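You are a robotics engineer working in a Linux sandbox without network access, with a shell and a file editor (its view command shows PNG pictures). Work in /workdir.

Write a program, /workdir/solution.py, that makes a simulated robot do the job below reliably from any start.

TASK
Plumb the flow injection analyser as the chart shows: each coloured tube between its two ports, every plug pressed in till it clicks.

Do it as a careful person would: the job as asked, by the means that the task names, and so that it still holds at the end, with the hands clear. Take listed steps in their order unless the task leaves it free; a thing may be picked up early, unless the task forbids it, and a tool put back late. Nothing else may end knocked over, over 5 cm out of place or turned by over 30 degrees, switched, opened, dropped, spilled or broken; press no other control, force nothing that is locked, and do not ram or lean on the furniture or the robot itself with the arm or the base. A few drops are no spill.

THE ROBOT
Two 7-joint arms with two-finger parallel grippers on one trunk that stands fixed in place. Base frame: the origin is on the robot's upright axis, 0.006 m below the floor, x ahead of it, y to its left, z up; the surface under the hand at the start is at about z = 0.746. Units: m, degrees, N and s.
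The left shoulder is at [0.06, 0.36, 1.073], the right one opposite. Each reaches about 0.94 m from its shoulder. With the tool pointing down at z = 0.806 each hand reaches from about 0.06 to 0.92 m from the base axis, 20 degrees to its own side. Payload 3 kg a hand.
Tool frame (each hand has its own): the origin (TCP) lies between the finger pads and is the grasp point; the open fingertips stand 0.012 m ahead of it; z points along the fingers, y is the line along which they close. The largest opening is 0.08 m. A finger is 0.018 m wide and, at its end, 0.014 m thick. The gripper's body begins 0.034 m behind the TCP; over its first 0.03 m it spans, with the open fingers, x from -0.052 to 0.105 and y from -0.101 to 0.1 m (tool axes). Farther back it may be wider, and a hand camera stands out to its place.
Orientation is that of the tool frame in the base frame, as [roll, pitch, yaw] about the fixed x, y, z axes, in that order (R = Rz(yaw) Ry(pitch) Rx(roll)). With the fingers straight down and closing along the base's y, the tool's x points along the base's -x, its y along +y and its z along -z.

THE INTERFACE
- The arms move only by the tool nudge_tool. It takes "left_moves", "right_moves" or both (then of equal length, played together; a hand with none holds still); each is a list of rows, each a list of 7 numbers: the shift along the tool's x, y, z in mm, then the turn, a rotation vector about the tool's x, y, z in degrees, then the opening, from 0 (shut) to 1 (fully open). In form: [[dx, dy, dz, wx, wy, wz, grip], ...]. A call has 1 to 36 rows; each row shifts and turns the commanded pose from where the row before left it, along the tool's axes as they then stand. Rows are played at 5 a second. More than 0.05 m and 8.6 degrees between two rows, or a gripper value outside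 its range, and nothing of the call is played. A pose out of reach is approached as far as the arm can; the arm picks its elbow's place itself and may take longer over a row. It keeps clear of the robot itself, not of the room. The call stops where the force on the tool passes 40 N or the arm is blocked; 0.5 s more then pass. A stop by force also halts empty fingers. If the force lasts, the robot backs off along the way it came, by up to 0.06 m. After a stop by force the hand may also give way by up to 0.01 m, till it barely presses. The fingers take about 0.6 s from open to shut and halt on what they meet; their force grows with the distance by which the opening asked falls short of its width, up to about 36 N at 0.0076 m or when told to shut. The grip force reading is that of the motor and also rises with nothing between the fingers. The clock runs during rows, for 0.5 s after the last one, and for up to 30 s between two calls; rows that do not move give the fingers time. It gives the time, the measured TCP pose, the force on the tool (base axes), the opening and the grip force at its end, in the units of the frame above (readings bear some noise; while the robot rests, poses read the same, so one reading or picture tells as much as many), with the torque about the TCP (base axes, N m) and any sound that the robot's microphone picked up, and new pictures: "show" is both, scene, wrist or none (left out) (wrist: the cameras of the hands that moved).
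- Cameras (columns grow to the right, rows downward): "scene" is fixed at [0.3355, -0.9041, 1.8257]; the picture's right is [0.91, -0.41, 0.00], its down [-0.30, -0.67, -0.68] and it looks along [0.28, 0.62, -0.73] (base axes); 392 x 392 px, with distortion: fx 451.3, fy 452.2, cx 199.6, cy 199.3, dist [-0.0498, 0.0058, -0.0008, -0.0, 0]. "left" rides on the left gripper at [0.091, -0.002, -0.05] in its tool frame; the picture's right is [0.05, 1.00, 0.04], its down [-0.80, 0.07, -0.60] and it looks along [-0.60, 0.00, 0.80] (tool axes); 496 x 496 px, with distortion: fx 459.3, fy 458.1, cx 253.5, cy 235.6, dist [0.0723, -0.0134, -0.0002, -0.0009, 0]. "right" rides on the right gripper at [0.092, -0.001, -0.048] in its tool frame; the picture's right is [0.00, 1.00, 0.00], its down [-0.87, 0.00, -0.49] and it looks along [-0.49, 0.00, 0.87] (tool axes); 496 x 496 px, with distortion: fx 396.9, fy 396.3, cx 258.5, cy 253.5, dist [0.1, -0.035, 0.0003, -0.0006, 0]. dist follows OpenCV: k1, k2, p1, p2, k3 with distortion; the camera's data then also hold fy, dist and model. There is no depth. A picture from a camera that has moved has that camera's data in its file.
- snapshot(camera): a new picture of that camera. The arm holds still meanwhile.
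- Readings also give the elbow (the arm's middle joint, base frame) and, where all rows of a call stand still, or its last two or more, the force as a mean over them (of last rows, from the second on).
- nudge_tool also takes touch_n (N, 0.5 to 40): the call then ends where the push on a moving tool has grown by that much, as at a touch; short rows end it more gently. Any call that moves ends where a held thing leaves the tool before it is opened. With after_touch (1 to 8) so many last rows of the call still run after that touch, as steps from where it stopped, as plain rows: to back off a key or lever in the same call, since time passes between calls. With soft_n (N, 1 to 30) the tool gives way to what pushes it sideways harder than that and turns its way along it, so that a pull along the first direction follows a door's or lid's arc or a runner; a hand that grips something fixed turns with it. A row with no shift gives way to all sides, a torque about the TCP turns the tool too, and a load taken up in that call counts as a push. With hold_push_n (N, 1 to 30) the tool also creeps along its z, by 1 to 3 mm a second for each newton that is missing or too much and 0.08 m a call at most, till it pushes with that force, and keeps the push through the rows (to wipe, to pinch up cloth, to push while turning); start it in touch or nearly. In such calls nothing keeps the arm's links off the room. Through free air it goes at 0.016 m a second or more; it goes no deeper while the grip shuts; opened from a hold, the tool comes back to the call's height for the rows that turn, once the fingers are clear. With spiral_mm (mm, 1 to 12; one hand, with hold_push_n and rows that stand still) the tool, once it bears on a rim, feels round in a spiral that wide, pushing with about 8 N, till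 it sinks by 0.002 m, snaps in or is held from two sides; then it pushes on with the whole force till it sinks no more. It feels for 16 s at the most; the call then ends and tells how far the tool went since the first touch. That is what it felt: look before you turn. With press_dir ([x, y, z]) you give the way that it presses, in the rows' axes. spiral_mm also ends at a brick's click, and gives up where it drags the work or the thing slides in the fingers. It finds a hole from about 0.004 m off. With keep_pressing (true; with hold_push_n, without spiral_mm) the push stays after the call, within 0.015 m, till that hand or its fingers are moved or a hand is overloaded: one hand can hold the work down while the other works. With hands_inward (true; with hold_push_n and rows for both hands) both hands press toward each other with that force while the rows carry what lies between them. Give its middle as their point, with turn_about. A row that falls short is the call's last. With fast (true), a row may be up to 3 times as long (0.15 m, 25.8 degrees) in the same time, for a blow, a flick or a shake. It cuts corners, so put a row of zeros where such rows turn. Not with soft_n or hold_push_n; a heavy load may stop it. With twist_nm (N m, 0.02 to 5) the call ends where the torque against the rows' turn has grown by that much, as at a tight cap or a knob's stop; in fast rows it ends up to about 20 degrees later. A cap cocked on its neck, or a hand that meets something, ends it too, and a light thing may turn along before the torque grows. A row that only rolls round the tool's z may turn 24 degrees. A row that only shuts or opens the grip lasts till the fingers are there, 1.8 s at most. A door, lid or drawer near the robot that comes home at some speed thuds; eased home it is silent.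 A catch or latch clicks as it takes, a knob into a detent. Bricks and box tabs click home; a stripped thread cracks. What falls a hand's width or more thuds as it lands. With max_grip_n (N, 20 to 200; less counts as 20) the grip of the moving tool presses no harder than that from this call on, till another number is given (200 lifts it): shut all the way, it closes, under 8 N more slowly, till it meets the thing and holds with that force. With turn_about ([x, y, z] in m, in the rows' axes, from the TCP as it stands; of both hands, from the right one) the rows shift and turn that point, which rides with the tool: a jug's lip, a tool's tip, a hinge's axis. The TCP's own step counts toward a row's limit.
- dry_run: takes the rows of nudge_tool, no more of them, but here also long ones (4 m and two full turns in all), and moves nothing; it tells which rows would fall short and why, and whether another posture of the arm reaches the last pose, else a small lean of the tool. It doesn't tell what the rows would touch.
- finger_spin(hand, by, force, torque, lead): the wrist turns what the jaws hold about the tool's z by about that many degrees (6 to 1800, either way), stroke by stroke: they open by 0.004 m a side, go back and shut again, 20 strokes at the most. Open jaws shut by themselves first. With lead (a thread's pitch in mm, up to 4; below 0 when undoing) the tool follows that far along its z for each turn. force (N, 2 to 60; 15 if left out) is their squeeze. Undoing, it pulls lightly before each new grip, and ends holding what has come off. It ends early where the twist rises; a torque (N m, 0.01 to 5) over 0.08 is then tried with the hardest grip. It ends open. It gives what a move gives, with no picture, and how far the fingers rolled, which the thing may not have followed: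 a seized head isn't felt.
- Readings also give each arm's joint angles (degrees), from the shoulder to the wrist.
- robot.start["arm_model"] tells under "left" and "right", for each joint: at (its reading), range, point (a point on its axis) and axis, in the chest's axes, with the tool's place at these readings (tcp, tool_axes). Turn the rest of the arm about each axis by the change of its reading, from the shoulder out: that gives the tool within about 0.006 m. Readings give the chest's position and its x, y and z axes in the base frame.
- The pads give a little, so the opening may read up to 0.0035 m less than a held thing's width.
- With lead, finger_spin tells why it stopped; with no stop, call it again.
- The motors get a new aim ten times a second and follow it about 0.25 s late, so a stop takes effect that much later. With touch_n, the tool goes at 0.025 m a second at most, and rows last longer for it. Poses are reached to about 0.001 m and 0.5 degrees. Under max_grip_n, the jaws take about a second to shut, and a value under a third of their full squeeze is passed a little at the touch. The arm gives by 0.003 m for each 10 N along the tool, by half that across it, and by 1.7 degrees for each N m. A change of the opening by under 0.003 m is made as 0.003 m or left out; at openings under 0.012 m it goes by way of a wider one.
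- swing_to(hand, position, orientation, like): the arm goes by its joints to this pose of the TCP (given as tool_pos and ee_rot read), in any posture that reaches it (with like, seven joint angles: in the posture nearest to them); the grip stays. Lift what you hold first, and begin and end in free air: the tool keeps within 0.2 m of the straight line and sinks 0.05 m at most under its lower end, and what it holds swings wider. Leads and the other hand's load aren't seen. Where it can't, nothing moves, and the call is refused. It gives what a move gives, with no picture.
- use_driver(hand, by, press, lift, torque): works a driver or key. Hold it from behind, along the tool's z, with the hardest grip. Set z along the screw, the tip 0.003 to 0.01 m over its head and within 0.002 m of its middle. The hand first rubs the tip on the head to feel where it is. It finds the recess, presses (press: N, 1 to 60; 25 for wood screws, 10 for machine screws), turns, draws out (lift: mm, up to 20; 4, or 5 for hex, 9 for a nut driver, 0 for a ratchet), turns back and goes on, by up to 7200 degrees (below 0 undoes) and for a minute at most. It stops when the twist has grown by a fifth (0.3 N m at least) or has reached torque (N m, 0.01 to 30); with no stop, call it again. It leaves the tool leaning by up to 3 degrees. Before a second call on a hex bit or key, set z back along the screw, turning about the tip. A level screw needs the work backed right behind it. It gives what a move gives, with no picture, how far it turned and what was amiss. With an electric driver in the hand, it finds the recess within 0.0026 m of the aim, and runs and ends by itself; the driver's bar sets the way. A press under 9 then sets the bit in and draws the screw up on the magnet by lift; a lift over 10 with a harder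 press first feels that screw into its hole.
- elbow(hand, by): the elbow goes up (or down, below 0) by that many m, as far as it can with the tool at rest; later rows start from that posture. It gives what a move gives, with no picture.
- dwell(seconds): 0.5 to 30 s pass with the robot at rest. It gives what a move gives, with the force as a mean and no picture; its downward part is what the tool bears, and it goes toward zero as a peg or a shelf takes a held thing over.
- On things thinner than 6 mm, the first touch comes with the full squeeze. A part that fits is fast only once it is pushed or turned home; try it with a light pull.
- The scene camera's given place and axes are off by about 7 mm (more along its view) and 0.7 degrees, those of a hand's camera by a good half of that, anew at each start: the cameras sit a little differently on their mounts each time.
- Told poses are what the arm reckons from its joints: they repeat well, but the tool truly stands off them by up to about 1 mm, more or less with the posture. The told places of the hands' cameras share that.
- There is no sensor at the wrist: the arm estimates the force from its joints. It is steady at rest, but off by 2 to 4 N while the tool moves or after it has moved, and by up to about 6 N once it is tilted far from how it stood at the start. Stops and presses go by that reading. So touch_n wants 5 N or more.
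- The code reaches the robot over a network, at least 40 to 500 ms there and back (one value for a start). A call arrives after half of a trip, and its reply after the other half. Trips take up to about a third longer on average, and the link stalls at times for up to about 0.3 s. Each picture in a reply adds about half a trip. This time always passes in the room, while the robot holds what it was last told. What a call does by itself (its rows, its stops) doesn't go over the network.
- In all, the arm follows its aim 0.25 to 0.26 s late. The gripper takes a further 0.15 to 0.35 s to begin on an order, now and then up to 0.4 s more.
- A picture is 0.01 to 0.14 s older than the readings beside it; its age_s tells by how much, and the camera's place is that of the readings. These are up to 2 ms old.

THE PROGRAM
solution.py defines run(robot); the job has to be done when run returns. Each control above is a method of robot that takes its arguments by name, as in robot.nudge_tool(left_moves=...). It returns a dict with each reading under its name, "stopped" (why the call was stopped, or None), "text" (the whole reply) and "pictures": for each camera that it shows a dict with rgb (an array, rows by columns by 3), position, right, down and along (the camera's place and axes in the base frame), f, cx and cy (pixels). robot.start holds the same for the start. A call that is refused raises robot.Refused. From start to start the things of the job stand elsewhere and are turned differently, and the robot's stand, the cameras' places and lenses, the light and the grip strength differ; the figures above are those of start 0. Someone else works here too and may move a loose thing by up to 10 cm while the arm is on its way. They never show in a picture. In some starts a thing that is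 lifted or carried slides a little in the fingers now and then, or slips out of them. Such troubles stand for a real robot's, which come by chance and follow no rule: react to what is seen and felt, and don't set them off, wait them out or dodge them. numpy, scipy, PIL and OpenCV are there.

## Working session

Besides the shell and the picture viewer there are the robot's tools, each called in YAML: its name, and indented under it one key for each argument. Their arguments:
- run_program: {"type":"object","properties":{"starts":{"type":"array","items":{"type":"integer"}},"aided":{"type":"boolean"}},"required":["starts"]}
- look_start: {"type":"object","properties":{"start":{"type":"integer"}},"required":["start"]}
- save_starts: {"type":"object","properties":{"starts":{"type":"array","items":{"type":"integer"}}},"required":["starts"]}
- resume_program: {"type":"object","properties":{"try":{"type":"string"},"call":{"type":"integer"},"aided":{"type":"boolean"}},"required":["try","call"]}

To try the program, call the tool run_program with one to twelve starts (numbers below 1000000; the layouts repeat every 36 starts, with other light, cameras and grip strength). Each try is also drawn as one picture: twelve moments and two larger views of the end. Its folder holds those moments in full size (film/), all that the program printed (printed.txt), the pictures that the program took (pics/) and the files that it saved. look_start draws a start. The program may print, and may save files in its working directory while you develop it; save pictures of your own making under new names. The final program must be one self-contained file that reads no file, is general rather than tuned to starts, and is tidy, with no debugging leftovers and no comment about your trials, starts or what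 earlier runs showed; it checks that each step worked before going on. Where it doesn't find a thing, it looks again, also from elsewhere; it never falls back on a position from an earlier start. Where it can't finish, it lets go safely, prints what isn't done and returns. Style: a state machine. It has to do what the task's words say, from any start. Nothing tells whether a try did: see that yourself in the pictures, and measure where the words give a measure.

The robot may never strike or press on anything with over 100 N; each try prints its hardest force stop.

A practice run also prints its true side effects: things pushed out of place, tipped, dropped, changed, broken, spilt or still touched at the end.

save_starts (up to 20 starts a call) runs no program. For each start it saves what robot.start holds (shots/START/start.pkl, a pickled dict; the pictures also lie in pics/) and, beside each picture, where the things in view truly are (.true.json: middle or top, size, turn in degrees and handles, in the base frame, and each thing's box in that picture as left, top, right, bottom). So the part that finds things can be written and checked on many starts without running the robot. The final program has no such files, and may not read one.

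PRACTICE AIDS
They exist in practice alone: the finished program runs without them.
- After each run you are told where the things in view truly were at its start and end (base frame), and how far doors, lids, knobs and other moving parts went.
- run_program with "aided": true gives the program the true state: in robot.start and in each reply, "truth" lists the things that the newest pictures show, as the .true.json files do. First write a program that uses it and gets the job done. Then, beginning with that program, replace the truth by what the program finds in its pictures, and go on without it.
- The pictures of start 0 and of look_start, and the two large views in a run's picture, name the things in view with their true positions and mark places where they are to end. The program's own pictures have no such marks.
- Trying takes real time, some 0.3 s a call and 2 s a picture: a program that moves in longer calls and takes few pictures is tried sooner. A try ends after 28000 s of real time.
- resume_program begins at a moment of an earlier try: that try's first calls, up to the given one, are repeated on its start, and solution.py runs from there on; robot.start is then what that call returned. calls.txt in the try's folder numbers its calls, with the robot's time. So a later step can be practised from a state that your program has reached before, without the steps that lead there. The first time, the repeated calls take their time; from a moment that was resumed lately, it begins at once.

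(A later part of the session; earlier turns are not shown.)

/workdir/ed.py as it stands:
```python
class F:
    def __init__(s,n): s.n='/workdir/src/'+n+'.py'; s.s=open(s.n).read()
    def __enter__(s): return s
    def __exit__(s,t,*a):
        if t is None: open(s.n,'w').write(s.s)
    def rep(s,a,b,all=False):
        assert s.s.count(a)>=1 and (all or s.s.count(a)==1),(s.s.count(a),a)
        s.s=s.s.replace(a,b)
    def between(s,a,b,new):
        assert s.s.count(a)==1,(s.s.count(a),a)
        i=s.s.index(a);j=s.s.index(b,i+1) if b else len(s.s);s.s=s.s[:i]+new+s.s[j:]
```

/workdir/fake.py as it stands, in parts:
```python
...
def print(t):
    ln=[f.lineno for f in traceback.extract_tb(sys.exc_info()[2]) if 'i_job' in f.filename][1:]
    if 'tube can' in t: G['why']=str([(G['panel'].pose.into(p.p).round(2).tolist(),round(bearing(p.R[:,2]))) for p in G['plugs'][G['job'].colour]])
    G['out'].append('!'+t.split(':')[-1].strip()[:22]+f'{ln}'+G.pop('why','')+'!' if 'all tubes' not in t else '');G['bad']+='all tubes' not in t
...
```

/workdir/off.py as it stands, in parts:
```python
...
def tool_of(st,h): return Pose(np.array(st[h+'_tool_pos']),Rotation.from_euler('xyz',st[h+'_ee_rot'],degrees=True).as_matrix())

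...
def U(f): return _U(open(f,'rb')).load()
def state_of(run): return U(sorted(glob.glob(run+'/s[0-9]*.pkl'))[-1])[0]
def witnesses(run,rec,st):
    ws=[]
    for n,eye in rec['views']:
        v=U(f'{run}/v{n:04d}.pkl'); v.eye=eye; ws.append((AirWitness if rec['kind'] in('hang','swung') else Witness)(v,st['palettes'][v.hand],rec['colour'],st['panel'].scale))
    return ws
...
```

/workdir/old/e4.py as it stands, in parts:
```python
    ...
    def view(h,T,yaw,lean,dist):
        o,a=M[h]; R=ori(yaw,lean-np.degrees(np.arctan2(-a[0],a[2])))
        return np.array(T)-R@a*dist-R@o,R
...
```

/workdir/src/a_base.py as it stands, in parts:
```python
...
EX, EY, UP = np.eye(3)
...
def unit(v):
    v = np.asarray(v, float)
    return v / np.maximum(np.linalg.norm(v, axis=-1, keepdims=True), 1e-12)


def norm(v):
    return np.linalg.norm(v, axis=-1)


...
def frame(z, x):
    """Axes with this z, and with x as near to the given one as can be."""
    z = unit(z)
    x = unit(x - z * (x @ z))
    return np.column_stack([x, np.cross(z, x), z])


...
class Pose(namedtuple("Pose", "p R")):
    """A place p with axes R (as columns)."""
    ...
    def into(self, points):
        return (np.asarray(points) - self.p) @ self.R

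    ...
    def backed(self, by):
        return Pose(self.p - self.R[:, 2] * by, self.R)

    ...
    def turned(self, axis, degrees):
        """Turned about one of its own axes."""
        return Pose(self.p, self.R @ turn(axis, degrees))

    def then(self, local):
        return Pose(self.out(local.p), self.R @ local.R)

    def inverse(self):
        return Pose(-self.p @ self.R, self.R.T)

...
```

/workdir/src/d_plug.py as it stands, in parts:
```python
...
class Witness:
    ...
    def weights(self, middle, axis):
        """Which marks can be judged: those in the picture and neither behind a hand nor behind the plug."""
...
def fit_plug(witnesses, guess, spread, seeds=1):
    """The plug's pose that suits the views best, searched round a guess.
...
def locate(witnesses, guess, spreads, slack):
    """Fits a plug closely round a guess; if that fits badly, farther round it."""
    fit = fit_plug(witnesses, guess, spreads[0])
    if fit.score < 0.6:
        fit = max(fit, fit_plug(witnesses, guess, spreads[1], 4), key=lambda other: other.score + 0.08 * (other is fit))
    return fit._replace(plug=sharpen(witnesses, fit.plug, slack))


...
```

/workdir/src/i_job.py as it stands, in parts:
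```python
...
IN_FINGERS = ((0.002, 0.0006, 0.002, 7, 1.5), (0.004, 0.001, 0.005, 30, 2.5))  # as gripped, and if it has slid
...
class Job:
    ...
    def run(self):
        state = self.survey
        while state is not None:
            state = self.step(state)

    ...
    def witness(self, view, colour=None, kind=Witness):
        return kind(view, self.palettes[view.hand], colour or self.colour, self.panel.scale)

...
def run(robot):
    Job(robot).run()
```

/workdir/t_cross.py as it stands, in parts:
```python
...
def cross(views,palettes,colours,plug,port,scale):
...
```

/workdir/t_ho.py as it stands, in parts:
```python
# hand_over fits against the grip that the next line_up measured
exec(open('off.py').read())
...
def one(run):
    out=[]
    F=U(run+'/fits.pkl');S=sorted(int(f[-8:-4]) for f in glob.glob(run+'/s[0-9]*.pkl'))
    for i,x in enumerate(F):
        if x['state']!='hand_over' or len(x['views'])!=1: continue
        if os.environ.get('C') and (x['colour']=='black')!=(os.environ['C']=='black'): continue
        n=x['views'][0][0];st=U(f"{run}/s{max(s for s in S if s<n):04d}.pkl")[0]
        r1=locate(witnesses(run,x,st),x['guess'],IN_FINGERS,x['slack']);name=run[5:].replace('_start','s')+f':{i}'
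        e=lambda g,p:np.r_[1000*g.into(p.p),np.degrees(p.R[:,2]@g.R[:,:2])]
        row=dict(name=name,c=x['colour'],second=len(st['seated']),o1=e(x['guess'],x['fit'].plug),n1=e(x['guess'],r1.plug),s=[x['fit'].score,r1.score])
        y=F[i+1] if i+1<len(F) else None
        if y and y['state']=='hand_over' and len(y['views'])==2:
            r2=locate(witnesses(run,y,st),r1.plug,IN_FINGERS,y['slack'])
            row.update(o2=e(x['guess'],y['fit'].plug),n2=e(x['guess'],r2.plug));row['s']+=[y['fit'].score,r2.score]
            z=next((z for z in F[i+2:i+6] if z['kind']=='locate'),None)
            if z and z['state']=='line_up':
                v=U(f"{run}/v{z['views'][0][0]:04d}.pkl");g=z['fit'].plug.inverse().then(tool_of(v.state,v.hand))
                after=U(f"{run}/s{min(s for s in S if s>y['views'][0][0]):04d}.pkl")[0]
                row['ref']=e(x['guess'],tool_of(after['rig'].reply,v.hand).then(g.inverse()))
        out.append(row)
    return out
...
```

View /workdir/v/a.png

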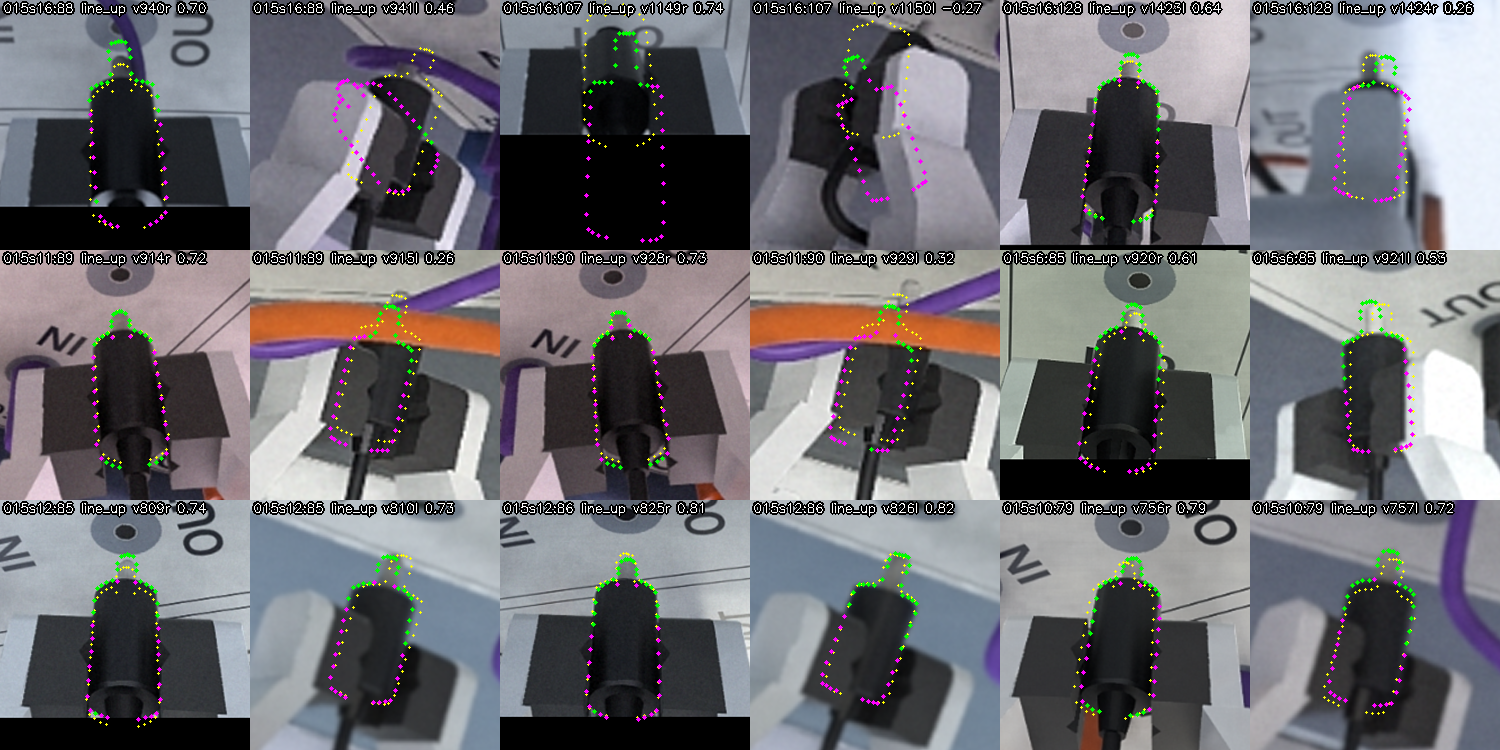

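```bash
cd /workdir && cat > t_lu.py <<'E'
# line_up refits, the guess taken from a refitted hand_over (black) or as recorded
exec(open('off.py').read())
from multiprocessing import Pool
if os.environ.get('X'): exec(os.environ['X'])
e=lambda g,p:np.r_[1000*g.backed(-.02).into(p.backed(-.02).p),np.degrees(p.R[:,2]@g.R[:,:2])]
def one(run):
    out=[];grip=None
    F=U(run+'/fits.pkl');S=sorted(int(f[-8:-4]) for f in glob.glob(run+'/s[0-9]*.pkl'))
    for i,x in enumerate(F):
        if x['kind']!='locate' or x['state']=='pick' or (x['colour']=='black')!=(os.environ.get('C','black')=='black'): continue
        n=x['views'][0][0];st=U(f"{run}/s{max(s for s in S if s<n):04d}.pkl")[0];name=run[5:].replace('_start','s')+f':{i}'
        if x['state']=='hand_over':
            if x['colour']!='black': continue
            ws=witnesses(run,x,st);r=locate(ws,x['guess'] if len(ws)==1 else r.plug,IN_FINGERS,x['slack'])
            if len(ws)==2:
                t=tool_of(U(f"{run}/s{min(s for s in S if s>=n):04d}.pkl")[0]['rig'].reply,ws[0].view.hand);q=t.inverse().then(r.plug)
                grip=Pose(q.p*[1,0,1],frame(q.R[:,2]*[1,0,1],EX))
            continue
        ws=witnesses(run,x,st);g=x['guess'] if grip is None else tool_of(ws[0].view.state,ws[0].view.hand).then(grip)
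        if os.environ.get('OFF'): g=g.backed(.008).turned(EY,float(os.environ['OFF'])*(-1)**i).backed(-.008)
        r0=fit_plug(ws,g,IN_FINGERS[0]);r1=locate(ws,g,IN_FINGERS,x['slack'])
        out.append((name,e(g,x['fit'].plug),e(g,r0.plug),e(g,r1.plug),r1))
    return out
rows=sum(Pool(2).map(one,sorted(r for a in sys.argv[1:] for r in glob.glob('runs/'+a.replace('s','_start')))),[])
f=lambda a:'['+' '.join('%4.1f'%v for v in a)+']'
for n,o,a,b,r in rows:
    if os.environ.get('A') or abs(b-o)[3]>2.5 or norm((b-o)[:2])>.6 or (abs(b[3])>4 and not os.environ.get('OFF')): print(n.ljust(10),'rec',f(o),'rough',f(a),'new',f(b),round(r.score,2),r.scores.round(2))
print(len(rows),'new-rec 50/90',np.percentile([abs(b-o) for n,o,a,b,r in rows],[50,90],axis=0).round(2).tolist(),'new-guess',np.percentile([abs(b) for n,o,a,b,r in rows],[50,90],axis=0).round(2).tolist())
E
export OMP_NUM_THREADS=1 OPENBLAS_NUM_THREADS=1; A=1 python t_lu.py '015*'
```

```text
015s10:79  rec [ 0.3  1.6  0.7  1.8  1.7] rough [ 0.3  1.5  0.7  1.4  1.5] new [ 0.3  1.6  0.7  1.9  1.8] 0.8 [0.87 0.77]
015s10:83  rec [ 1.3 -0.4  0.8  0.1 -2.6] rough [ 1.1 -0.3  0.7 -0.4 -2.1] new [ 1.3 -0.5  0.7 -0.1 -2.9] 0.61 [0.82 0.36]
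015s11:88  rec [ 1.5  0.4 -0.7  2.0  0.9] rough [ 1.2  0.4 -0.6  1.4  0.8] new [ 1.5  0.4 -0.7  1.9  0.9] 0.65 [0.86 0.45]
015s11:89  rec [ 3.5  0.2 -2.6  1.6  1.2] rough [ 2.9  0.1 -2.2  3.1  1.1] new [ 3.4  0.1 -2.5  1.5  0.8] 0.55 [0.82 0.26]
015s11:90  rec [ 5.5  0.0 -4.7  0.8  0.7] rough [ 0.0  0.0 -0.0  1.4  0.1] new [ 0.1  0.0  0.0  2.1  0.1] 0.58 [0.86 0.3 ]
015s11:91  rec [ 7.4  0.2 -1.7 16.4  0.9] rough [-4.5 -0.0  1.3 -13.3 -0.2] new [-4.7 -0.0  1.2 -14.2  0.6] 0.51 [0.83 0.28]
015s11:94  rec [-0.4  0.6  1.0  0.4  1.5] rough [-0.4  0.4  1.0  0.4  1.3] new [-0.3  0.6  1.0  0.6  1.5] 0.83 [0.93 0.73]
015s12:85  rec [ 3.9  0.2  0.2  8.3  0.1] rough [ 1.8  0.3  0.3  1.1  0.5] new [ 1.8  0.3  0.3  0.9  0.5] 0.79 [0.8  0.79]
015s12:86  rec [ 1.6  0.6  0.2  1.1  0.6] rough [ 1.8  0.5  0.1  1.1  0.7] new [ 1.7  0.6  0.2  1.1  0.6] 0.85 [0.9  0.82]
015s12:90  rec [ 0.3  0.1  3.5  1.4 -0.6] rough [ 0.4  0.3  3.2  0.8 -0.1] new [ 0.3  0.1  3.5  1.4 -0.7] 0.7 [0.9 0.5]
015s13:83  rec [-0.3 -0.0 -0.4  0.7 -0.4] rough [-0.8 -0.0 -0.1  0.2 -0.5] new [-0.3 -0.0 -0.4  0.7 -0.3] 0.78 [0.89 0.67]
015s13:84  rec [-0.4 -0.9 -0.2 -0.4 -1.7] rough [-0.6 -0.8 -0.1 -0.9 -1.4] new [-0.5 -0.9 -0.1 -0.4 -1.7] 0.82 [0.9  0.76]
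015s13:85  rec [-0.7  0.1  0.2 -0.3 -0.5] rough [-0.6 -0.0  0.1 -0.6 -0.6] new [-0.7  0.1  0.2 -0.3 -0.4] 0.82 [0.91 0.75]
015s13:86  rec [ 2.5 -0.2 -4.6  5.3 -0.8] rough [ 2.3 -0.2 -4.5  5.1 -0.6] new [ 2.5 -0.2 -4.6  5.3 -0.9] 0.7 [0.82 0.58]
015s13:87  rec [ 2.6  0.1 -6.2  5.7 -0.2] rough [ 2.5  0.1 -6.0  5.8  0.1] new [ 2.6  0.1 -6.1  5.8 -0.3] 0.69 [0.86 0.54]
015s13:93  rec [-0.0 -0.5  0.7  0.5 -2.0] rough [-0.7 -0.8  0.8 -1.7 -1.2] new [ 0.1 -1.5  1.1  2.0 -4.3] 0.62 [0.91 0.34]
015s14:77  rec [ 0.2  0.2 -0.8 -0.5  0.2] rough [ 0.1  0.3 -1.1 -2.5 -0.0] new [ 0.2  0.2 -0.8 -0.4  0.2] 0.84 [0.95 0.76]
015s14:80  rec [ 0.8  0.8 -0.4  1.9  2.2] rough [ 1.3  0.8 -0.7  6.0  1.6] new [ 1.4  0.8 -1.1  2.1  1.6] 0.5 [0.63 0.14]
015s16:88  rec [17.0 -0.5 -8.2 45.0 -2.9] rough [ 1.8 -0.0 -0.3  3.6  0.1] new [ 1.1 -0.0 -0.1  0.5  0.6] 0.64 [0.86 0.44]
015s16:93  rec [ 0.8  0.1  0.4  1.6  1.1] rough [ 1.1 -0.1  0.3  4.3  0.6] new [ 0.8  0.1  0.4  1.6  1.0] 0.73 [0.79 0.7 ]
015s16:98  rec [ 1.1  0.4  1.4  2.6 -0.4] rough [ 1.2  0.5  1.1  3.4 -0.5] new [ 1.2  0.4  1.4  2.5 -0.6] 0.9 [0.97 0.87]
015s16:103 rec [ 1.6 -0.4  0.6  2.1 -0.5] rough [ 2.0 -0.5  0.6  5.1 -1.2] new [ 1.6 -0.3  0.6  2.1 -0.5] 0.89 [0.89 0.9 ]
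015s16:107 rec [14.3  1.9 -23.6 52.3  3.6] rough [-6.8  0.5 -3.3 -6.4  2.5] new [-5.3  0.1 -6.4 -6.2  2.1] 0.44 [0.68 0.  ]
015s16:115 rec [ 2.5  0.2  0.6  1.3  0.3] rough [ 2.2  0.4  0.7  2.8  0.6] new [ 2.5  0.3  0.6  1.4  0.4] 0.85 [0.92 0.81]
015s16:119 rec [-0.2  0.7 -1.7  0.2  0.4] rough [ 0.1  0.5 -2.1 -0.5 -0.2] new [-0.2  0.7 -1.7  0.2  0.4] 0.7 [0.83 0.6 ]
015s16:124 rec [-0.9 -0.1 -0.3 -3.1 -0.1] rough [-0.5  0.1 -0.7 -4.1  0.1] new [-0.9  0.0 -0.3 -3.1  0.2] 0.74 [0.86 0.64]
015s16:127 rec [ 1.5 -1.2 -1.1  0.6 -0.9] rough [ 1.5 -1.4 -0.9  3.0 -1.3] new [ 2.0 -1.1 -1.7  0.7 -0.5] 0.53 [0.8  0.09]
015s16:128 rec [ 4.7 -1.1 -1.6 11.3 -0.6] rough [-0.2 -1.4  0.2  0.0 -1.4] new [-0.2 -1.2  0.3  0.2 -1.1] 0.6 [0.86 0.23]
015s16:129 rec [ 4.4 -1.2 -4.1 -0.3 -1.7] rough [-0.6 -1.4  0.3 -0.4 -1.3] new [ 0.2 -1.2 -0.0  0.2 -0.7] 0.51 [0.75 0.15]
015s16:130 rec [ 1.1 -0.4 -6.0  2.5 -0.6] rough [-2.2 -0.5 -3.0  5.8 -0.1] new [-2.4 -0.1 -7.4 -15.3  0.6] 0.58 [0.81 0.  ]
015s4:77   rec [-0.4 -0.6  0.2 -0.2 -0.0] rough [-0.5 -0.8  0.2 -1.0 -0.1] new [-0.4 -0.6  0.2 -0.2 -0.0] 0.82 [0.93 0.72]
015s4:80   rec [ 0.0 -0.5  0.7  1.3 -0.4] rough [-0.2 -0.6  0.8  1.4 -0.5] new [ 0.1 -0.5  0.7  1.2 -0.4] 0.61 [0.87 0.26]
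015s5:78   rec [ 0.0  0.1  0.4  0.4  0.2] rough [ 0.2 -0.1  0.2  0.0 -0.2] new [ 0.0  0.1  0.4  0.4  0.2] 0.77 [0.83 0.71]
015s5:81   rec [-0.1  0.1  1.7  0.2 -0.4] rough [ 0.3  0.0  1.5  0.8 -0.3] new [-0.0  0.1  1.7  0.2 -0.2] 0.78 [0.83 0.73]
015s6:82   rec [ 0.4  0.2  0.2  0.8  0.2] rough [ 0.8  0.2 -0.2  1.7  0.4] new [ 0.4  0.2  0.2  0.8  0.1] 0.68 [0.94 0.51]
015s6:85   rec [ 2.7 -0.8  0.2  8.2  0.7] rough [ 2.7 -0.8  0.1  8.9 -0.0] new [-5.0 -1.1 -5.4 -37.5  2.4] 0.69 [0.78 0.68]
015s6:86   rec [ 1.7 -0.5 -0.4  1.9  1.4] rough [ 1.8 -0.6 -0.4  2.6  0.2] new [ 1.8 -0.5 -0.5  2.0  1.2] 0.64 [0.71 0.58]
015s7:74   rec [ 1.3 -0.6 -0.5  1.4 -0.8] rough [ 1.4 -0.4 -0.8  2.8  0.6] new [ 1.3 -0.6 -0.5  1.4 -0.8] 0.65 [0.79 0.51]
015s7:77   rec [ 0.1 -1.0  0.1  1.6  0.8] rough [-1.6 -1.6  0.2 -3.5 -1.3] new [-0.1 -1.1  0.3  0.6 -0.0] 0.56 [0.9  0.21]
015s8:77   rec [ 1.3 -0.5  1.8  0.8  1.1] rough [ 1.4 -0.5  1.6  1.7  1.0] new [ 1.3 -0.5  1.8  0.9  1.1] 0.7 [0.94 0.52]
015s8:81   rec [ 0.0 -1.2  3.0  0.2  0.5] rough [ 0.6 -1.4  2.4  2.2 -0.4] new [ 0.0 -1.1  3.0  0.2  0.8] 0.65 [0.86 0.51]
015s9:82   rec [ 0.7 -0.1  0.2  0.7  0.1] rough [ 0.9  0.1  0.2  3.5  1.2] new [ 0.7 -0.1  0.1  0.7  0.1] 0.74 [0.83 0.68]
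015s9:85   rec [-3.1  0.1 -1.1 -1.9  0.1] rough [-2.9  0.2 -1.1  0.6  1.0] new [-3.1  0.1 -1.1 -1.9  0.1] 0.77 [0.83 0.75]
015s9:89   rec [ 0.2 -1.9  4.4  1.1 -1.8] rough [-0.3 -1.5  4.5 -0.6 -0.1] new [ 0.1 -1.9  4.6  0.9 -2.2] 0.73 [0.91 0.64]
44 new-rec 50/90 [[0.04, 0.02, 0.04, 0.08, 0.12], [5.22, 0.26, 3.67, 15.78, 1.13]] new-guess [[0.8, 0.35, 0.7, 1.14, 0.64], [2.94, 1.15, 4.64, 5.61, 2.02]]
```

```bash
cd /workdir && python - <<'E'
from ed import F
with F('d_plug') as f:
    f.rep('''    slacks = unit(np.cross(sights[0], sights))
''','''    slacks = unit(np.cross(sights[0], sights))
    expected = max(sum(witness.weights(guess.p, guess.R[:, 2]).sum() for witness in witnesses), 15.0)
''')
    f.rep('''        doubt = (0.004 * u * u + np.maximum(np.abs(u) - 3.5, 0) ** 2).sum(-1)
        return sums.sum(0) / max(counts.sum(), 15.0) - doubt, sums / np.maximum(counts, 10.0)[:, None]
''','''        hidden = max(expected - counts.sum(), 0.0)
        doubt = (0.004 * u * u + np.maximum(np.abs(u) - 3.5, 0) ** 2).sum(-1)
        return (sums.sum(0) + UNSEEN * hidden) / (counts.sum() + hidden) - doubt, sums / np.maximum(counts, 10)[:, None]
''')
    f.rep('''SURE = 0.42  # the score from which a fit is believed
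''','''SURE = 0.42  # the score from which a fit is believed
UNSEEN = 0.25  # the score of a mark that a fit has moved out of sight
''')
E
export OMP_NUM_THREADS=1 OPENBLAS_NUM_THREADS=1; python t_lu.py '015*'; X='IN_FINGERS=((0.002, 0.0006, 0.002, 4, 1.5), (0.003, 0.001, 0.004, 15, 2.5))' python t_lu.py '015*';  OFF=14 X='IN_FINGERS=((0.002, 0.0006, 0.002, 4, 1.5), (0.003, 0.001, 0.004, 15, 2.5))' python t_lu.py '015*'; OFF=14 python t_lu.py '015*' | tail -1
```

```text
015s11:90  rec [ 5.6  0.0 -4.9  0.6  0.7] rough [ 0.1  0.0 -0.2  1.2  0.1] new [ 0.3  0.0 -0.1  1.9  0.1] 0.58 [0.85 0.3 ]
015s11:91  rec [ 7.5  0.2 -1.8 16.2  0.9] rough [-4.8 -0.0  1.1 -14.9 -0.6] new [-4.9  0.3  1.1 -15.5  1.9] 0.5 [0.92 0.29]
015s12:85  rec [ 4.0  0.2  0.1  8.2  0.1] rough [ 1.9  0.3  0.3  1.1  0.5] new [ 1.9  0.3  0.2  0.9  0.5] 0.79 [0.8  0.79]
015s13:86  rec [ 2.5 -0.2 -4.6  5.4 -0.8] rough [ 2.3 -0.2 -4.5  5.1 -0.6] new [ 2.5 -0.2 -4.6  5.3 -0.9] 0.63 [0.82 0.58]
015s13:87  rec [ 2.6  0.1 -6.2  5.7 -0.2] rough [ 2.5  0.1 -6.0  5.8  0.2] new [ 2.6  0.1 -6.1  5.7 -0.1] 0.58 [0.86 0.54]
015s13:93  rec [-0.0 -0.5  0.7  0.5 -2.0] rough [-0.7 -0.8  0.8 -1.7 -1.2] new [ 0.1 -1.5  1.1  2.0 -4.3] 0.62 [0.91 0.34]
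015s14:80  rec [ 0.8  0.8 -0.4  1.9  2.2] rough [ 1.3  0.8 -0.7  6.0  1.6] new [ 1.4  0.8 -1.1  2.1  1.6] 0.5 [0.63 0.14]
015s16:88  rec [17.0 -0.5 -8.3 45.1 -2.9] rough [ 1.8 -0.0 -0.2  3.8  0.1] new [ 1.2  0.0 -0.1  0.8  0.6] 0.62 [0.86 0.44]
015s16:107 rec [14.3  1.9 -23.6 52.3  3.6] rough [-5.5  0.1 -4.4 -2.7  1.7] new [-5.1  0.1 -4.6 -1.6  2.2] 0.5 [0.68 0.  ]
015s16:128 rec [ 4.7 -1.1 -1.6 11.3 -0.6] rough [-0.2 -1.4  0.2  0.0 -1.4] new [-0.3 -1.1  0.5  0.3 -0.8] 0.6 [0.86 0.23]
015s16:129 rec [ 4.4 -1.2 -4.0 -0.3 -1.7] rough [-0.6 -1.4  0.3 -0.4 -1.3] new [ 0.2 -1.1 -0.0  0.2 -0.7] 0.51 [0.75 0.15]
015s16:130 rec [ 1.1 -0.4 -6.0  2.5 -0.6] rough [-2.2 -0.6 -3.0  5.1 -0.4] new [ 0.2 -0.4 -5.2  2.8 -0.4] 0.44 [ 0.79 -0.16]
015s6:85   rec [ 2.7 -0.8  0.2  8.2  0.7] rough [ 2.8 -0.8  0.1  9.0 -0.1] new [-4.9 -1.0 -5.3 -37.2  2.6] 0.7 [0.8  0.69]
44 new-rec 50/90 [[0.04, 0.02, 0.04, 0.06, 0.11], [5.26, 0.11, 3.69, 9.9, 1.0]] new-guess [[0.69, 0.38, 0.81, 1.15, 0.68], [2.94, 1.14, 4.64, 3.04, 1.9]]
015s11:89  rec [ 3.5  0.2 -2.6  1.3  1.2] rough [ 1.9  0.1 -1.6 -0.3  0.2] new [ 2.5  0.1 -1.9  1.2  0.2] 0.53 [0.86 0.27]
015s11:90  rec [ 5.5  0.0 -4.8  0.5  0.7] rough [-0.1  0.0 -0.1  1.0  0.1] new [ 0.1  0.0 -0.0  1.8  0.1] 0.58 [0.87 0.3 ]
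015s11:91  rec [ 7.3  0.2 -1.7 16.1  0.9] rough [-2.9 -0.1  1.8 -6.8  0.4] new [-3.3 -0.6  1.8 -7.6 -2.3] 0.47 [0.77 0.24]
015s12:85  rec [ 3.9  0.2  0.2  8.2  0.1] rough [ 1.8  0.3  0.3  1.0  0.5] new [ 1.8  0.3  0.3  0.8  0.5] 0.79 [0.8  0.79]
015s13:86  rec [ 2.5 -0.2 -4.7  5.2 -0.8] rough [ 2.3 -0.2 -4.5  4.8 -0.6] new [ 2.5 -0.2 -4.7  5.2 -0.9] 0.62 [0.82 0.58]
015s13:87  rec [ 2.7  0.1 -6.2  5.6 -0.2] rough [ 2.5  0.1 -6.1  5.3  0.2] new [ 2.6  0.1 -6.2  5.5 -0.1] 0.57 [0.86 0.54]
015s13:93  rec [ 0.1 -0.5  0.1 -0.0 -2.0] rough [-0.6 -0.8  0.4 -2.1 -1.2] new [ 0.2 -1.5  0.6  1.7 -4.3] 0.62 [0.91 0.34]
015s16:88  rec [17.0 -0.5 -8.2 44.7 -2.9] rough [ 1.7 -0.0 -0.4  2.7  0.2] new [ 1.1 -0.0 -0.3  0.0  0.5] 0.64 [0.86 0.44]
015s16:107 rec [14.3  1.9 -23.7 52.1  3.6] rough [-6.1  0.4 -3.5 -2.3  2.2] new [-9.9  1.1 -6.0 -23.9  4.8] 0.78 [0.98 0.  ]
015s16:127 rec [ 1.5 -1.2 -1.1  0.6 -0.9] rough [-0.1 -1.4  0.2  0.1 -1.5] new [ 0.1 -1.2  0.2  0.3 -1.3] 0.58 [0.83 0.23]
015s16:128 rec [ 4.7 -1.1 -1.6 11.3 -0.6] rough [-0.2 -1.4  0.2 -0.0 -1.4] new [-0.2 -1.2  0.4  0.3 -1.0] 0.6 [0.86 0.23]
015s16:129 rec [ 4.4 -1.2 -4.1 -0.3 -1.7] rough [-0.6 -1.4  0.3 -0.4 -1.3] new [ 0.2 -1.2 -0.0  0.4 -0.8] 0.51 [0.75 0.15]
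015s16:130 rec [ 1.1 -0.4 -6.0  2.4 -0.6] rough [-2.2 -0.6 -3.0  4.4 -0.6] new [-1.5 -0.5 -3.7  3.3 -0.7] 0.44 [ 0.79 -0.16]
015s6:85   rec [ 2.7 -0.8  0.2  8.2  0.7] rough [ 2.6 -0.8  0.2  8.6  0.0] new [ 2.8 -0.8  0.2  8.2  0.8] 0.58 [0.69 0.53]
44 new-rec 50/90 [[0.05, 0.02, 0.04, 0.09, 0.1], [4.72, 0.08, 3.21, 5.7, 0.96]] new-guess [[0.72, 0.46, 0.59, 0.99, 0.65], [2.58, 1.17, 3.44, 4.66, 2.19]]
015s11:88  rec [-5.2  0.4 -1.2 -12.2  0.9] rough [-4.2  0.4 -1.7 -9.7  1.8] new [-4.5  0.4 -1.6 -12.2  1.2] 0.62 [0.83 0.45]
015s11:89  rec [ 9.5  0.2 -4.2 15.2  1.2] rough [ 4.1 -0.2 -2.6  0.4 -0.1] new [ 5.0 -0.5 -2.5  2.3 -1.1] 0.56 [0.86 0.37]
015s11:90  rec [-0.3  0.0 -4.1 -13.3  0.7] rough [-6.7  0.0 -0.9 -11.8  0.1] new [-6.7  0.0 -0.8 -12.1  0.1] 0.54 [0.85 0.3 ]
015s11:91  rec [13.4  0.2 -4.3 28.9  0.9] rough [ 2.1 -0.0  1.6 -1.3 -0.6] new [ 1.9  0.2  1.6 -2.2  1.4] 0.54 [0.97 0.29]
015s12:85  rec [10.6  0.2 -1.6 21.7  0.1] rough [ 8.4  0.2 -0.9 13.5  0.1] new [ 8.6  0.3 -1.0 14.6  0.5] 0.74 [0.83 0.79]
015s13:84  rec [-7.1 -0.9 -1.2 -14.4 -1.7] rough [-1.2 -1.3 -0.8  5.5 -2.5] new [-0.5 -1.8 -0.9  5.9 -4.2] 0.71 [0.84 0.62]
015s13:93  rec [ 6.9 -0.5 -0.7 13.8 -2.0] rough [ 3.7 -0.5  0.5  1.0  1.0] new [ 3.7 -0.6  0.5 -0.1  0.9] 0.6 [0.84 0.4 ]
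015s14:80  rec [-5.7  0.8 -1.3 -12.3  2.2] rough [-5.1  0.8 -1.3 -7.7  1.6] new [-4.9  0.7 -1.8 -12.1  1.5] 0.46 [0.62 0.15]
015s16:88  rec [11.7 -0.5 -4.7 34.8 -2.9] rough [-4.7 -0.1 -0.9 -9.7  0.1] new [-5.6 -0.0 -0.8 -13.8  0.6] 0.62 [0.87 0.44]
015s16:107 rec [14.9  1.9 -27.3 56.3  3.6] rough [-3.1  0.5 -0.7 -3.1  2.2] new [-4.3  0.2 -3.1 -10.0  4.3] 0.87 [0.98 0.  ]
015s16:115 rec [ 9.4  0.2 -0.9 15.2  0.3] rough [ 5.5 -0.2  0.3  2.3 -1.5] new [ 6.1 -0.3  0.1  3.9 -1.8] 0.73 [0.82 0.73]
015s16:127 rec [ 8.0 -1.2 -2.3 14.4 -0.9] rough [ 3.0 -1.2 -0.5  0.1 -1.1] new [ 4.8 -1.1 -1.3  3.0 -0.7] 0.58 [0.86 0.29]
015s16:129 rec [10.1 -1.2 -5.8 13.5 -1.7] rough [ 3.4 -1.0  0.0  2.9 -0.4] new [ 5.1 -1.7 -1.7  4.4 -2.5] 0.49 [0.7  0.22]
015s6:82   rec [-6.5  0.2 -0.5 -13.0  0.2] rough [-0.8  0.1 -0.7  4.6 -0.2] new [-1.6  0.1 -0.2  2.9 -0.1] 0.71 [0.82 0.63]
015s6:85   rec [ 9.5 -0.8 -1.3 21.6  0.7] rough [ 5.3 -1.5 -0.4  6.3 -1.7] new [ 6.3 -1.4 -0.5  9.6 -1.3] 0.59 [0.7  0.56]
015s7:77   rec [ 6.9 -1.0 -0.6 15.5  0.8] rough [ 4.4 -1.6 -0.0  6.3 -1.3] new [ 5.6 -1.3 -0.2 10.0 -1.3] 0.49 [0.89 0.16]
44 new-rec 50/90 [[0.05, 0.03, 0.05, 0.17, 0.16], [5.96, 0.53, 2.82, 15.32, 2.08]] new-guess [[6.14, 0.42, 0.9, 12.61, 0.64], [7.91, 1.38, 2.94, 14.69, 2.15]]
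44 new-rec 50/90 [[0.04, 0.02, 0.03, 0.11, 0.13], [5.93, 0.11, 2.94, 15.45, 0.79]] new-guess [[6.74, 0.44, 0.87, 13.52, 0.57], [8.39, 1.21, 3.72, 15.4, 1.72]]
```

```bash
cd /workdir && python - <<'E'
from ed import F
with F('d_plug') as f:
    f.rep('other.score + 0.08 * (other is fit)','other.score + 0.14 * (other is fit)')
with F('i_job') as f:
    f.rep('((0.002, 0.0006, 0.002, 7, 1.5), (0.004, 0.001, 0.005, 30, 2.5))','((0.002, 0.0006, 0.002, 6, 1.5), (0.0035, 0.001, 0.0045, 20, 2.5))')
E
export OMP_NUM_THREADS=1 OPENBLAS_NUM_THREADS=1; python t_lu.py '015*'; C=col python t_lu.py '015*'; python t_ho.py '015*' | grep -v bla; python t_reg.py '015*' | grep -v "hand_over\|line_up"
```

```text
015s11:89  rec [ 3.6  0.2 -2.7  1.4  1.2] rough [ 2.0  0.1 -1.7 -0.4  0.2] new [ 2.5  0.1 -1.9  1.2  0.2] 0.53 [0.86 0.27]
015s11:90  rec [ 5.6  0.0 -4.8  0.5  0.7] rough [ 0.1  0.0 -0.2  1.1  0.1] new [ 0.2  0.0 -0.1  1.8  0.1] 0.58 [0.86 0.3 ]
015s11:91  rec [ 7.4  0.2 -1.8 16.1  0.9] rough [-4.8 -0.1  1.2 -14.5 -0.5] new [-5.1  0.1  1.0 -16.2  1.0] 0.49 [0.83 0.29]
015s12:85  rec [ 3.9  0.2  0.1  8.1  0.1] rough [ 1.8  0.3  0.2  0.9  0.5] new [ 1.9  0.3  0.2  0.8  0.5] 0.79 [0.8  0.79]
015s13:86  rec [ 2.5 -0.2 -4.7  5.2 -0.8] rough [ 2.3 -0.2 -4.5  4.9 -0.6] new [ 2.6 -0.2 -4.7  5.2 -0.9] 0.63 [0.82 0.58]
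015s13:87  rec [ 2.7  0.1 -6.2  5.5 -0.2] rough [ 2.5  0.1 -6.1  5.6  0.2] new [ 2.6  0.1 -6.2  5.6 -0.1] 0.58 [0.86 0.54]
015s13:93  rec [ 0.0 -0.5  0.3  0.1 -2.0] rough [-0.6 -0.8  0.5 -2.0 -1.2] new [ 0.1 -1.5  0.8  1.5 -4.2] 0.62 [0.91 0.34]
015s14:80  rec [ 0.8  0.8 -0.6  1.7  2.2] rough [ 1.3  0.8 -0.8  5.9  1.6] new [ 1.5  0.8 -1.2  1.9  1.9] 0.5 [0.63 0.14]
015s16:88  rec [17.0 -0.5 -8.2 45.1 -2.9] rough [ 1.7 -0.0 -0.3  3.4  0.2] new [ 1.2 -0.0 -0.1  0.7  0.6] 0.62 [0.86 0.44]
015s16:107 rec [14.2  1.9 -23.3 52.2  3.6] rough [-5.6 -0.0 -4.2 -2.6  1.3] new [-5.3 -0.0 -4.3 -1.7  1.7] 0.5 [0.68 0.  ]
015s16:128 rec [ 4.7 -1.1 -1.6 11.4 -0.6] rough [-0.2 -1.4  0.2  0.1 -1.4] new [-0.0 -1.1  0.2  0.3 -0.6] 0.6 [0.86 0.23]
015s16:129 rec [ 4.4 -1.2 -4.0 -0.3 -1.7] rough [-0.6 -1.4  0.4 -0.4 -1.3] new [ 0.2 -1.1 -0.0  0.4 -0.7] 0.51 [0.75 0.15]
015s16:130 rec [ 1.1 -0.4 -6.0  2.5 -0.6] rough [-2.1 -0.5 -3.1  5.1  0.0] new [-1.8 -0.5 -3.4  3.5 -0.7] 0.41 [ 0.76 -0.17]
015s6:85   rec [ 2.8 -0.8  0.1  8.1  0.7] rough [ 2.8 -0.8  0.0  8.8 -0.1] new [ 2.8 -0.8  0.1  8.1  0.7] 0.59 [0.69 0.53]
44 new-rec 50/90 [[0.04, 0.02, 0.04, 0.1, 0.07], [4.57, 0.08, 2.76, 5.59, 0.82]] new-guess [[0.72, 0.4, 0.76, 1.12, 0.61], [2.58, 1.13, 3.58, 3.44, 1.77]]
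015s10:57  rec [ 0.1  1.2  1.2  2.6  0.7] rough [ 1.6  1.4  1.3  8.3  1.7] new [ 1.4  1.3  1.2  7.2  0.7] 0.65 [0.74 0.59]
015s11:11  rec [-0.3  0.6  0.9  3.5  1.0] rough [-1.0  0.5  0.8  1.1  0.8] new [-1.2  0.4  0.7 -0.6 -0.3] 0.71 [0.76 0.66]
015s11:50  rec [-2.3  0.9 -0.8 -8.2  1.5] rough [-2.5  0.7 -1.0 -9.8  1.0] new [-2.3  1.1 -0.8 -8.3  2.0] 0.46 [0.49 0.46]
015s11:51  rec [ 2.3 -1.0 -0.1  6.3 -2.5] rough [-0.1 -0.5  0.2 -0.9 -1.1] new [ 2.0 -1.1 -0.1  5.3 -2.9] 0.66 [0.75 0.54]
015s13:57  rec [ 0.9  0.5  1.4  4.8 -0.5] rough [ 0.8  0.5  1.4  4.8 -0.5] new [ 0.8  0.5  1.4  4.6 -0.4] 0.59 [0.68 0.52]
015s13:75  rec [-0.7 -0.4  0.1  0.6 -1.2] rough [-3.9 -0.1  0.8 -5.9 -0.8] new [-1.7 -0.2  0.0 -3.0 -0.6] 0.47 [0.54 0.43]
015s16:52  rec [ 1.3  0.9  0.6  3.9 -0.8] rough [ 0.8  1.1  0.4  1.7 -0.1] new [ 1.4  0.9  0.6  4.0 -0.8] 0.64 [0.67 0.63]
015s5:55   rec [ 1.3  0.4  2.4  5.4  0.0] rough [ 1.7  0.2  2.5  7.4 -1.0] new [ 1.5  0.2  2.5  6.6 -1.5] 0.55 [0.48 0.7 ]
015s7:41   rec [ 0.9 -0.2 -1.3  4.4 -1.2] rough [ 1.6 -0.2 -1.8  6.9 -1.0] new [ 1.3 -0.2 -1.8  6.3 -1.3] 0.62 [0.68 0.59]
150 new-rec 50/90 [[0.03, 0.02, 0.02, 0.09, 0.05], [0.17, 0.08, 0.1, 0.56, 0.37]] new-guess [[0.72, 0.32, 0.54, 1.24, 0.53], [1.68, 0.92, 1.2, 2.9, 1.34]]
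015s16:77  pur 1 o1[  1  -3  29  -0] n1[  2  -5  24  -1] [0.67 0.72]
0 o1 144 median [ 1.2  0.  -2.6 -0.8  0.3] 90% [2.5 1.3 5.  3.4 1.7]
0 n1 144 median [ 1.6  0.  -3.7 -1.9  0.2] 90% [2.9 1.4 5.8 4.1 1.8]
0 o2 144 median [ 0.3  0.  -0.3 -1.1  0.2] 90% [1.5 1.  1.4 2.4 1.7]
0 n2 144 median [ 0.2  0.  -0.4 -1.2  0.2] 90% [1.5 1.1 1.4 2.4 1.9]
0 guess [ 0.1 -0.1 -0.1  0.3  0.2] 90% [1.8 1.4 2.4 2.2 1.9]
1 o1 29 median [-1.1  0.5  2.3  2.7 -0.8] 90% [ 3.3  1.3  5.8 24.4  5.9]
1 n1 29 median [-0.1  0.2 -1.  -1.  -0.2] 90% [1.6 1.5 3.1 7.6 7.5]
1 o2 29 median [ 0.   0.2 -0.4 -0.2 -0. ] 90% [ 3.2  1.5  2.7 15.8  6. ]
1 n2 29 median [-0.1  0.2 -0.4 -1.4  0.1] 90% [1.6 1.5 2.9 7.6 6.5]
1 guess [-0.2  0.3 -0.3  0.4 -0.6] 90% [ 1.9  1.8  3.  17.4  5.3]
pickly1 172 [[0.0, 0.0, 0.03], [0.0, 0.0, 0.06], [0.0, 0.0, 0.0]]
picklo2 84 [[0.0, 0.0, 0.65], [0.0, 0.0, 0.43], [0.0, 0.0, 0.09]]
```

```bash
cd /workdir && cat t_press.py; python t_press.py '015*' | tail -40 | cut -c1-220
```

```text
import re,sys,glob
for d in sorted(glob.glob('runs/'+sys.argv[1]),key=lambda s:int(s.split('start')[1])):
    L=open(d+'/log.txt').read().split('\n== ')
    out=[]
    for b in L:
        h=b.split('\n')[0]
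        if ' press ' not in h: continue
        col=h.split()[0][:3]; n=int(h.split('call ')[1].split()[0])
        F=[eval(x) for x in re.findall(r' F(\[[^\]]*\])',b)]
        tp=[[float(y) for y in x.split()] for x in re.findall(r'to port \[([^\]]*)\]',b)]
        ok='snap' in b
        fm=max(f[2] for f in F)
        out.append(f"{col}{'' if ok else '!'+str(n)}:{fm:.0f}/{tp[-1][2]:.1f}")
    print(d[5:],' '.join(out))
015_start4 blu:21/11.2 blu:18/9.2 yel:19/10.4 yel:18/7.6 red:19/8.8 red:19/9.6 gre:20/9.7 gre:19/10.8 ora:17/10.7 ora:18/6.9 pur:19/9.1 pur:16/10.6 bla:22/10.3 bla:19/9.2
015_start5 blu:19/8.6 blu:19/8.3 yel:19/7.1 yel:19/7.3 red:16/6.8 red:20/8.7 gre:20/8.5 gre:17/7.9 ora:20/8.5 ora:20/7.8 pur:20/8.1 pur!696:12/1.1 pur:18/7.0 bla:19/7.3 bla:21/8.6
015_start6 blu:17/8.4 blu:17/7.1 yel:18/7.9 yel:20/8.2 red:19/9.3 red:15/7.0 gre:18/9.3 gre:18/8.8 ora:18/9.7 ora:18/9.4 pur:17/8.1 pur:18/8.7 bla:19/8.3 bla!927:14/0.4 bla:18/8.1
015_start7 blu:15/7.0 blu:18/7.2 yel:20/8.8 yel!225:11/0.8 yel:17/8.6 red:16/7.9 red:19/8.7 gre:21/7.4 gre:19/9.2 ora:18/8.9 ora:19/8.8 pur:20/8.3 pur:21/8.9 bla:20/7.6 bla:21/8.1
015_start8 blu:20/8.1 blu:17/8.2 yel:20/8.7 yel:18/8.4 red:22/8.4 red:19/7.9 gre:22/8.4 gre:22/8.2 ora:16/7.4 ora:20/8.4 pur:20/8.7 pur:28/11.5 bla:19/7.3 bla:18/8.2
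015_start9 blu:19/7.9 blu:20/8.0 yel:20/8.2 yel:20/8.0 red:20/8.3 red:19/8.6 gre:18/8.0 gre:25/6.7 ora:18/8.7 ora:18/7.0 pur:17/8.7 pur:20/9.0 bla:20/8.1 bla:18/7.3 bla:19/8.1
015_start10 blu:20/8.1 blu:18/8.8 yel:20/7.9 yel:17/8.5 red:18/8.3 red:19/8.5 gre:20/7.6 gre:18/9.0 ora:20/9.0 ora:19/9.5 pur:20/10.0 pur:18/9.1 bla:18/8.7 bla:20/9.0
015_start11 blu:18/8.6 blu:17/8.3 yel:17/7.9 yel:18/8.1 red:17/8.0 red:19/9.2 gre:18/10.0 gre!493:33/7.4 gre!517:18/0.5 gre!534:32/7.2 gre:20/8.5 ora:20/8.4 ora:22/8.3 pur:22/7.9 pur:21/8.8 bla!905:13/0.9 bla!921:15/-2.4
015_start12 blu:21/7.9 blu:19/8.2 yel:18/7.9 yel:21/8.9 red:19/8.1 red:16/7.5 gre:22/8.3 gre:19/8.1 ora:19/8.3 ora:18/7.9 pur:18/7.6 pur:17/8.4 bla!816:12/0.5 bla:17/7.6 bla:17/7.2
015_start13 blu:21/9.1 blu:17/8.8 yel:16/8.2 yel:18/9.1 red:22/9.4 red:21/9.0 gre:18/9.1 gre:16/8.9 ora:19/9.8 ora:22/8.7 pur:21/9.4 pur:20/8.0 bla!805:31/7.1 bla!828:14/0.2 bla!843:32/11.2 bla!865:32/8.1 bla:32/6.8 bla:
015_start14 blu:14/9.2 blu:18/8.6 yel:17/8.4 yel:17/9.0 red:19/9.1 red:17/7.9 gre:16/9.3 gre:19/9.5 ora:19/9.1 ora:18/9.9 pur:19/9.0 pur:20/9.0 bla:20/9.1 bla:20/8.6
015_start16 blu:14/8.4 blu:20/8.3 yel:17/7.1 yel:13/7.3 red:19/8.8 red:16/8.8 gre:16/7.6 gre:18/8.4 ora:19/8.8 ora:19/8.4 pur:16/8.2 pur:21/7.5 pur:16/8.1 bla:20/7.3 bla:24/6.3 bla:19/6.6 bla:22/5.5 bla:21/7.7 bla:20/9.0
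```

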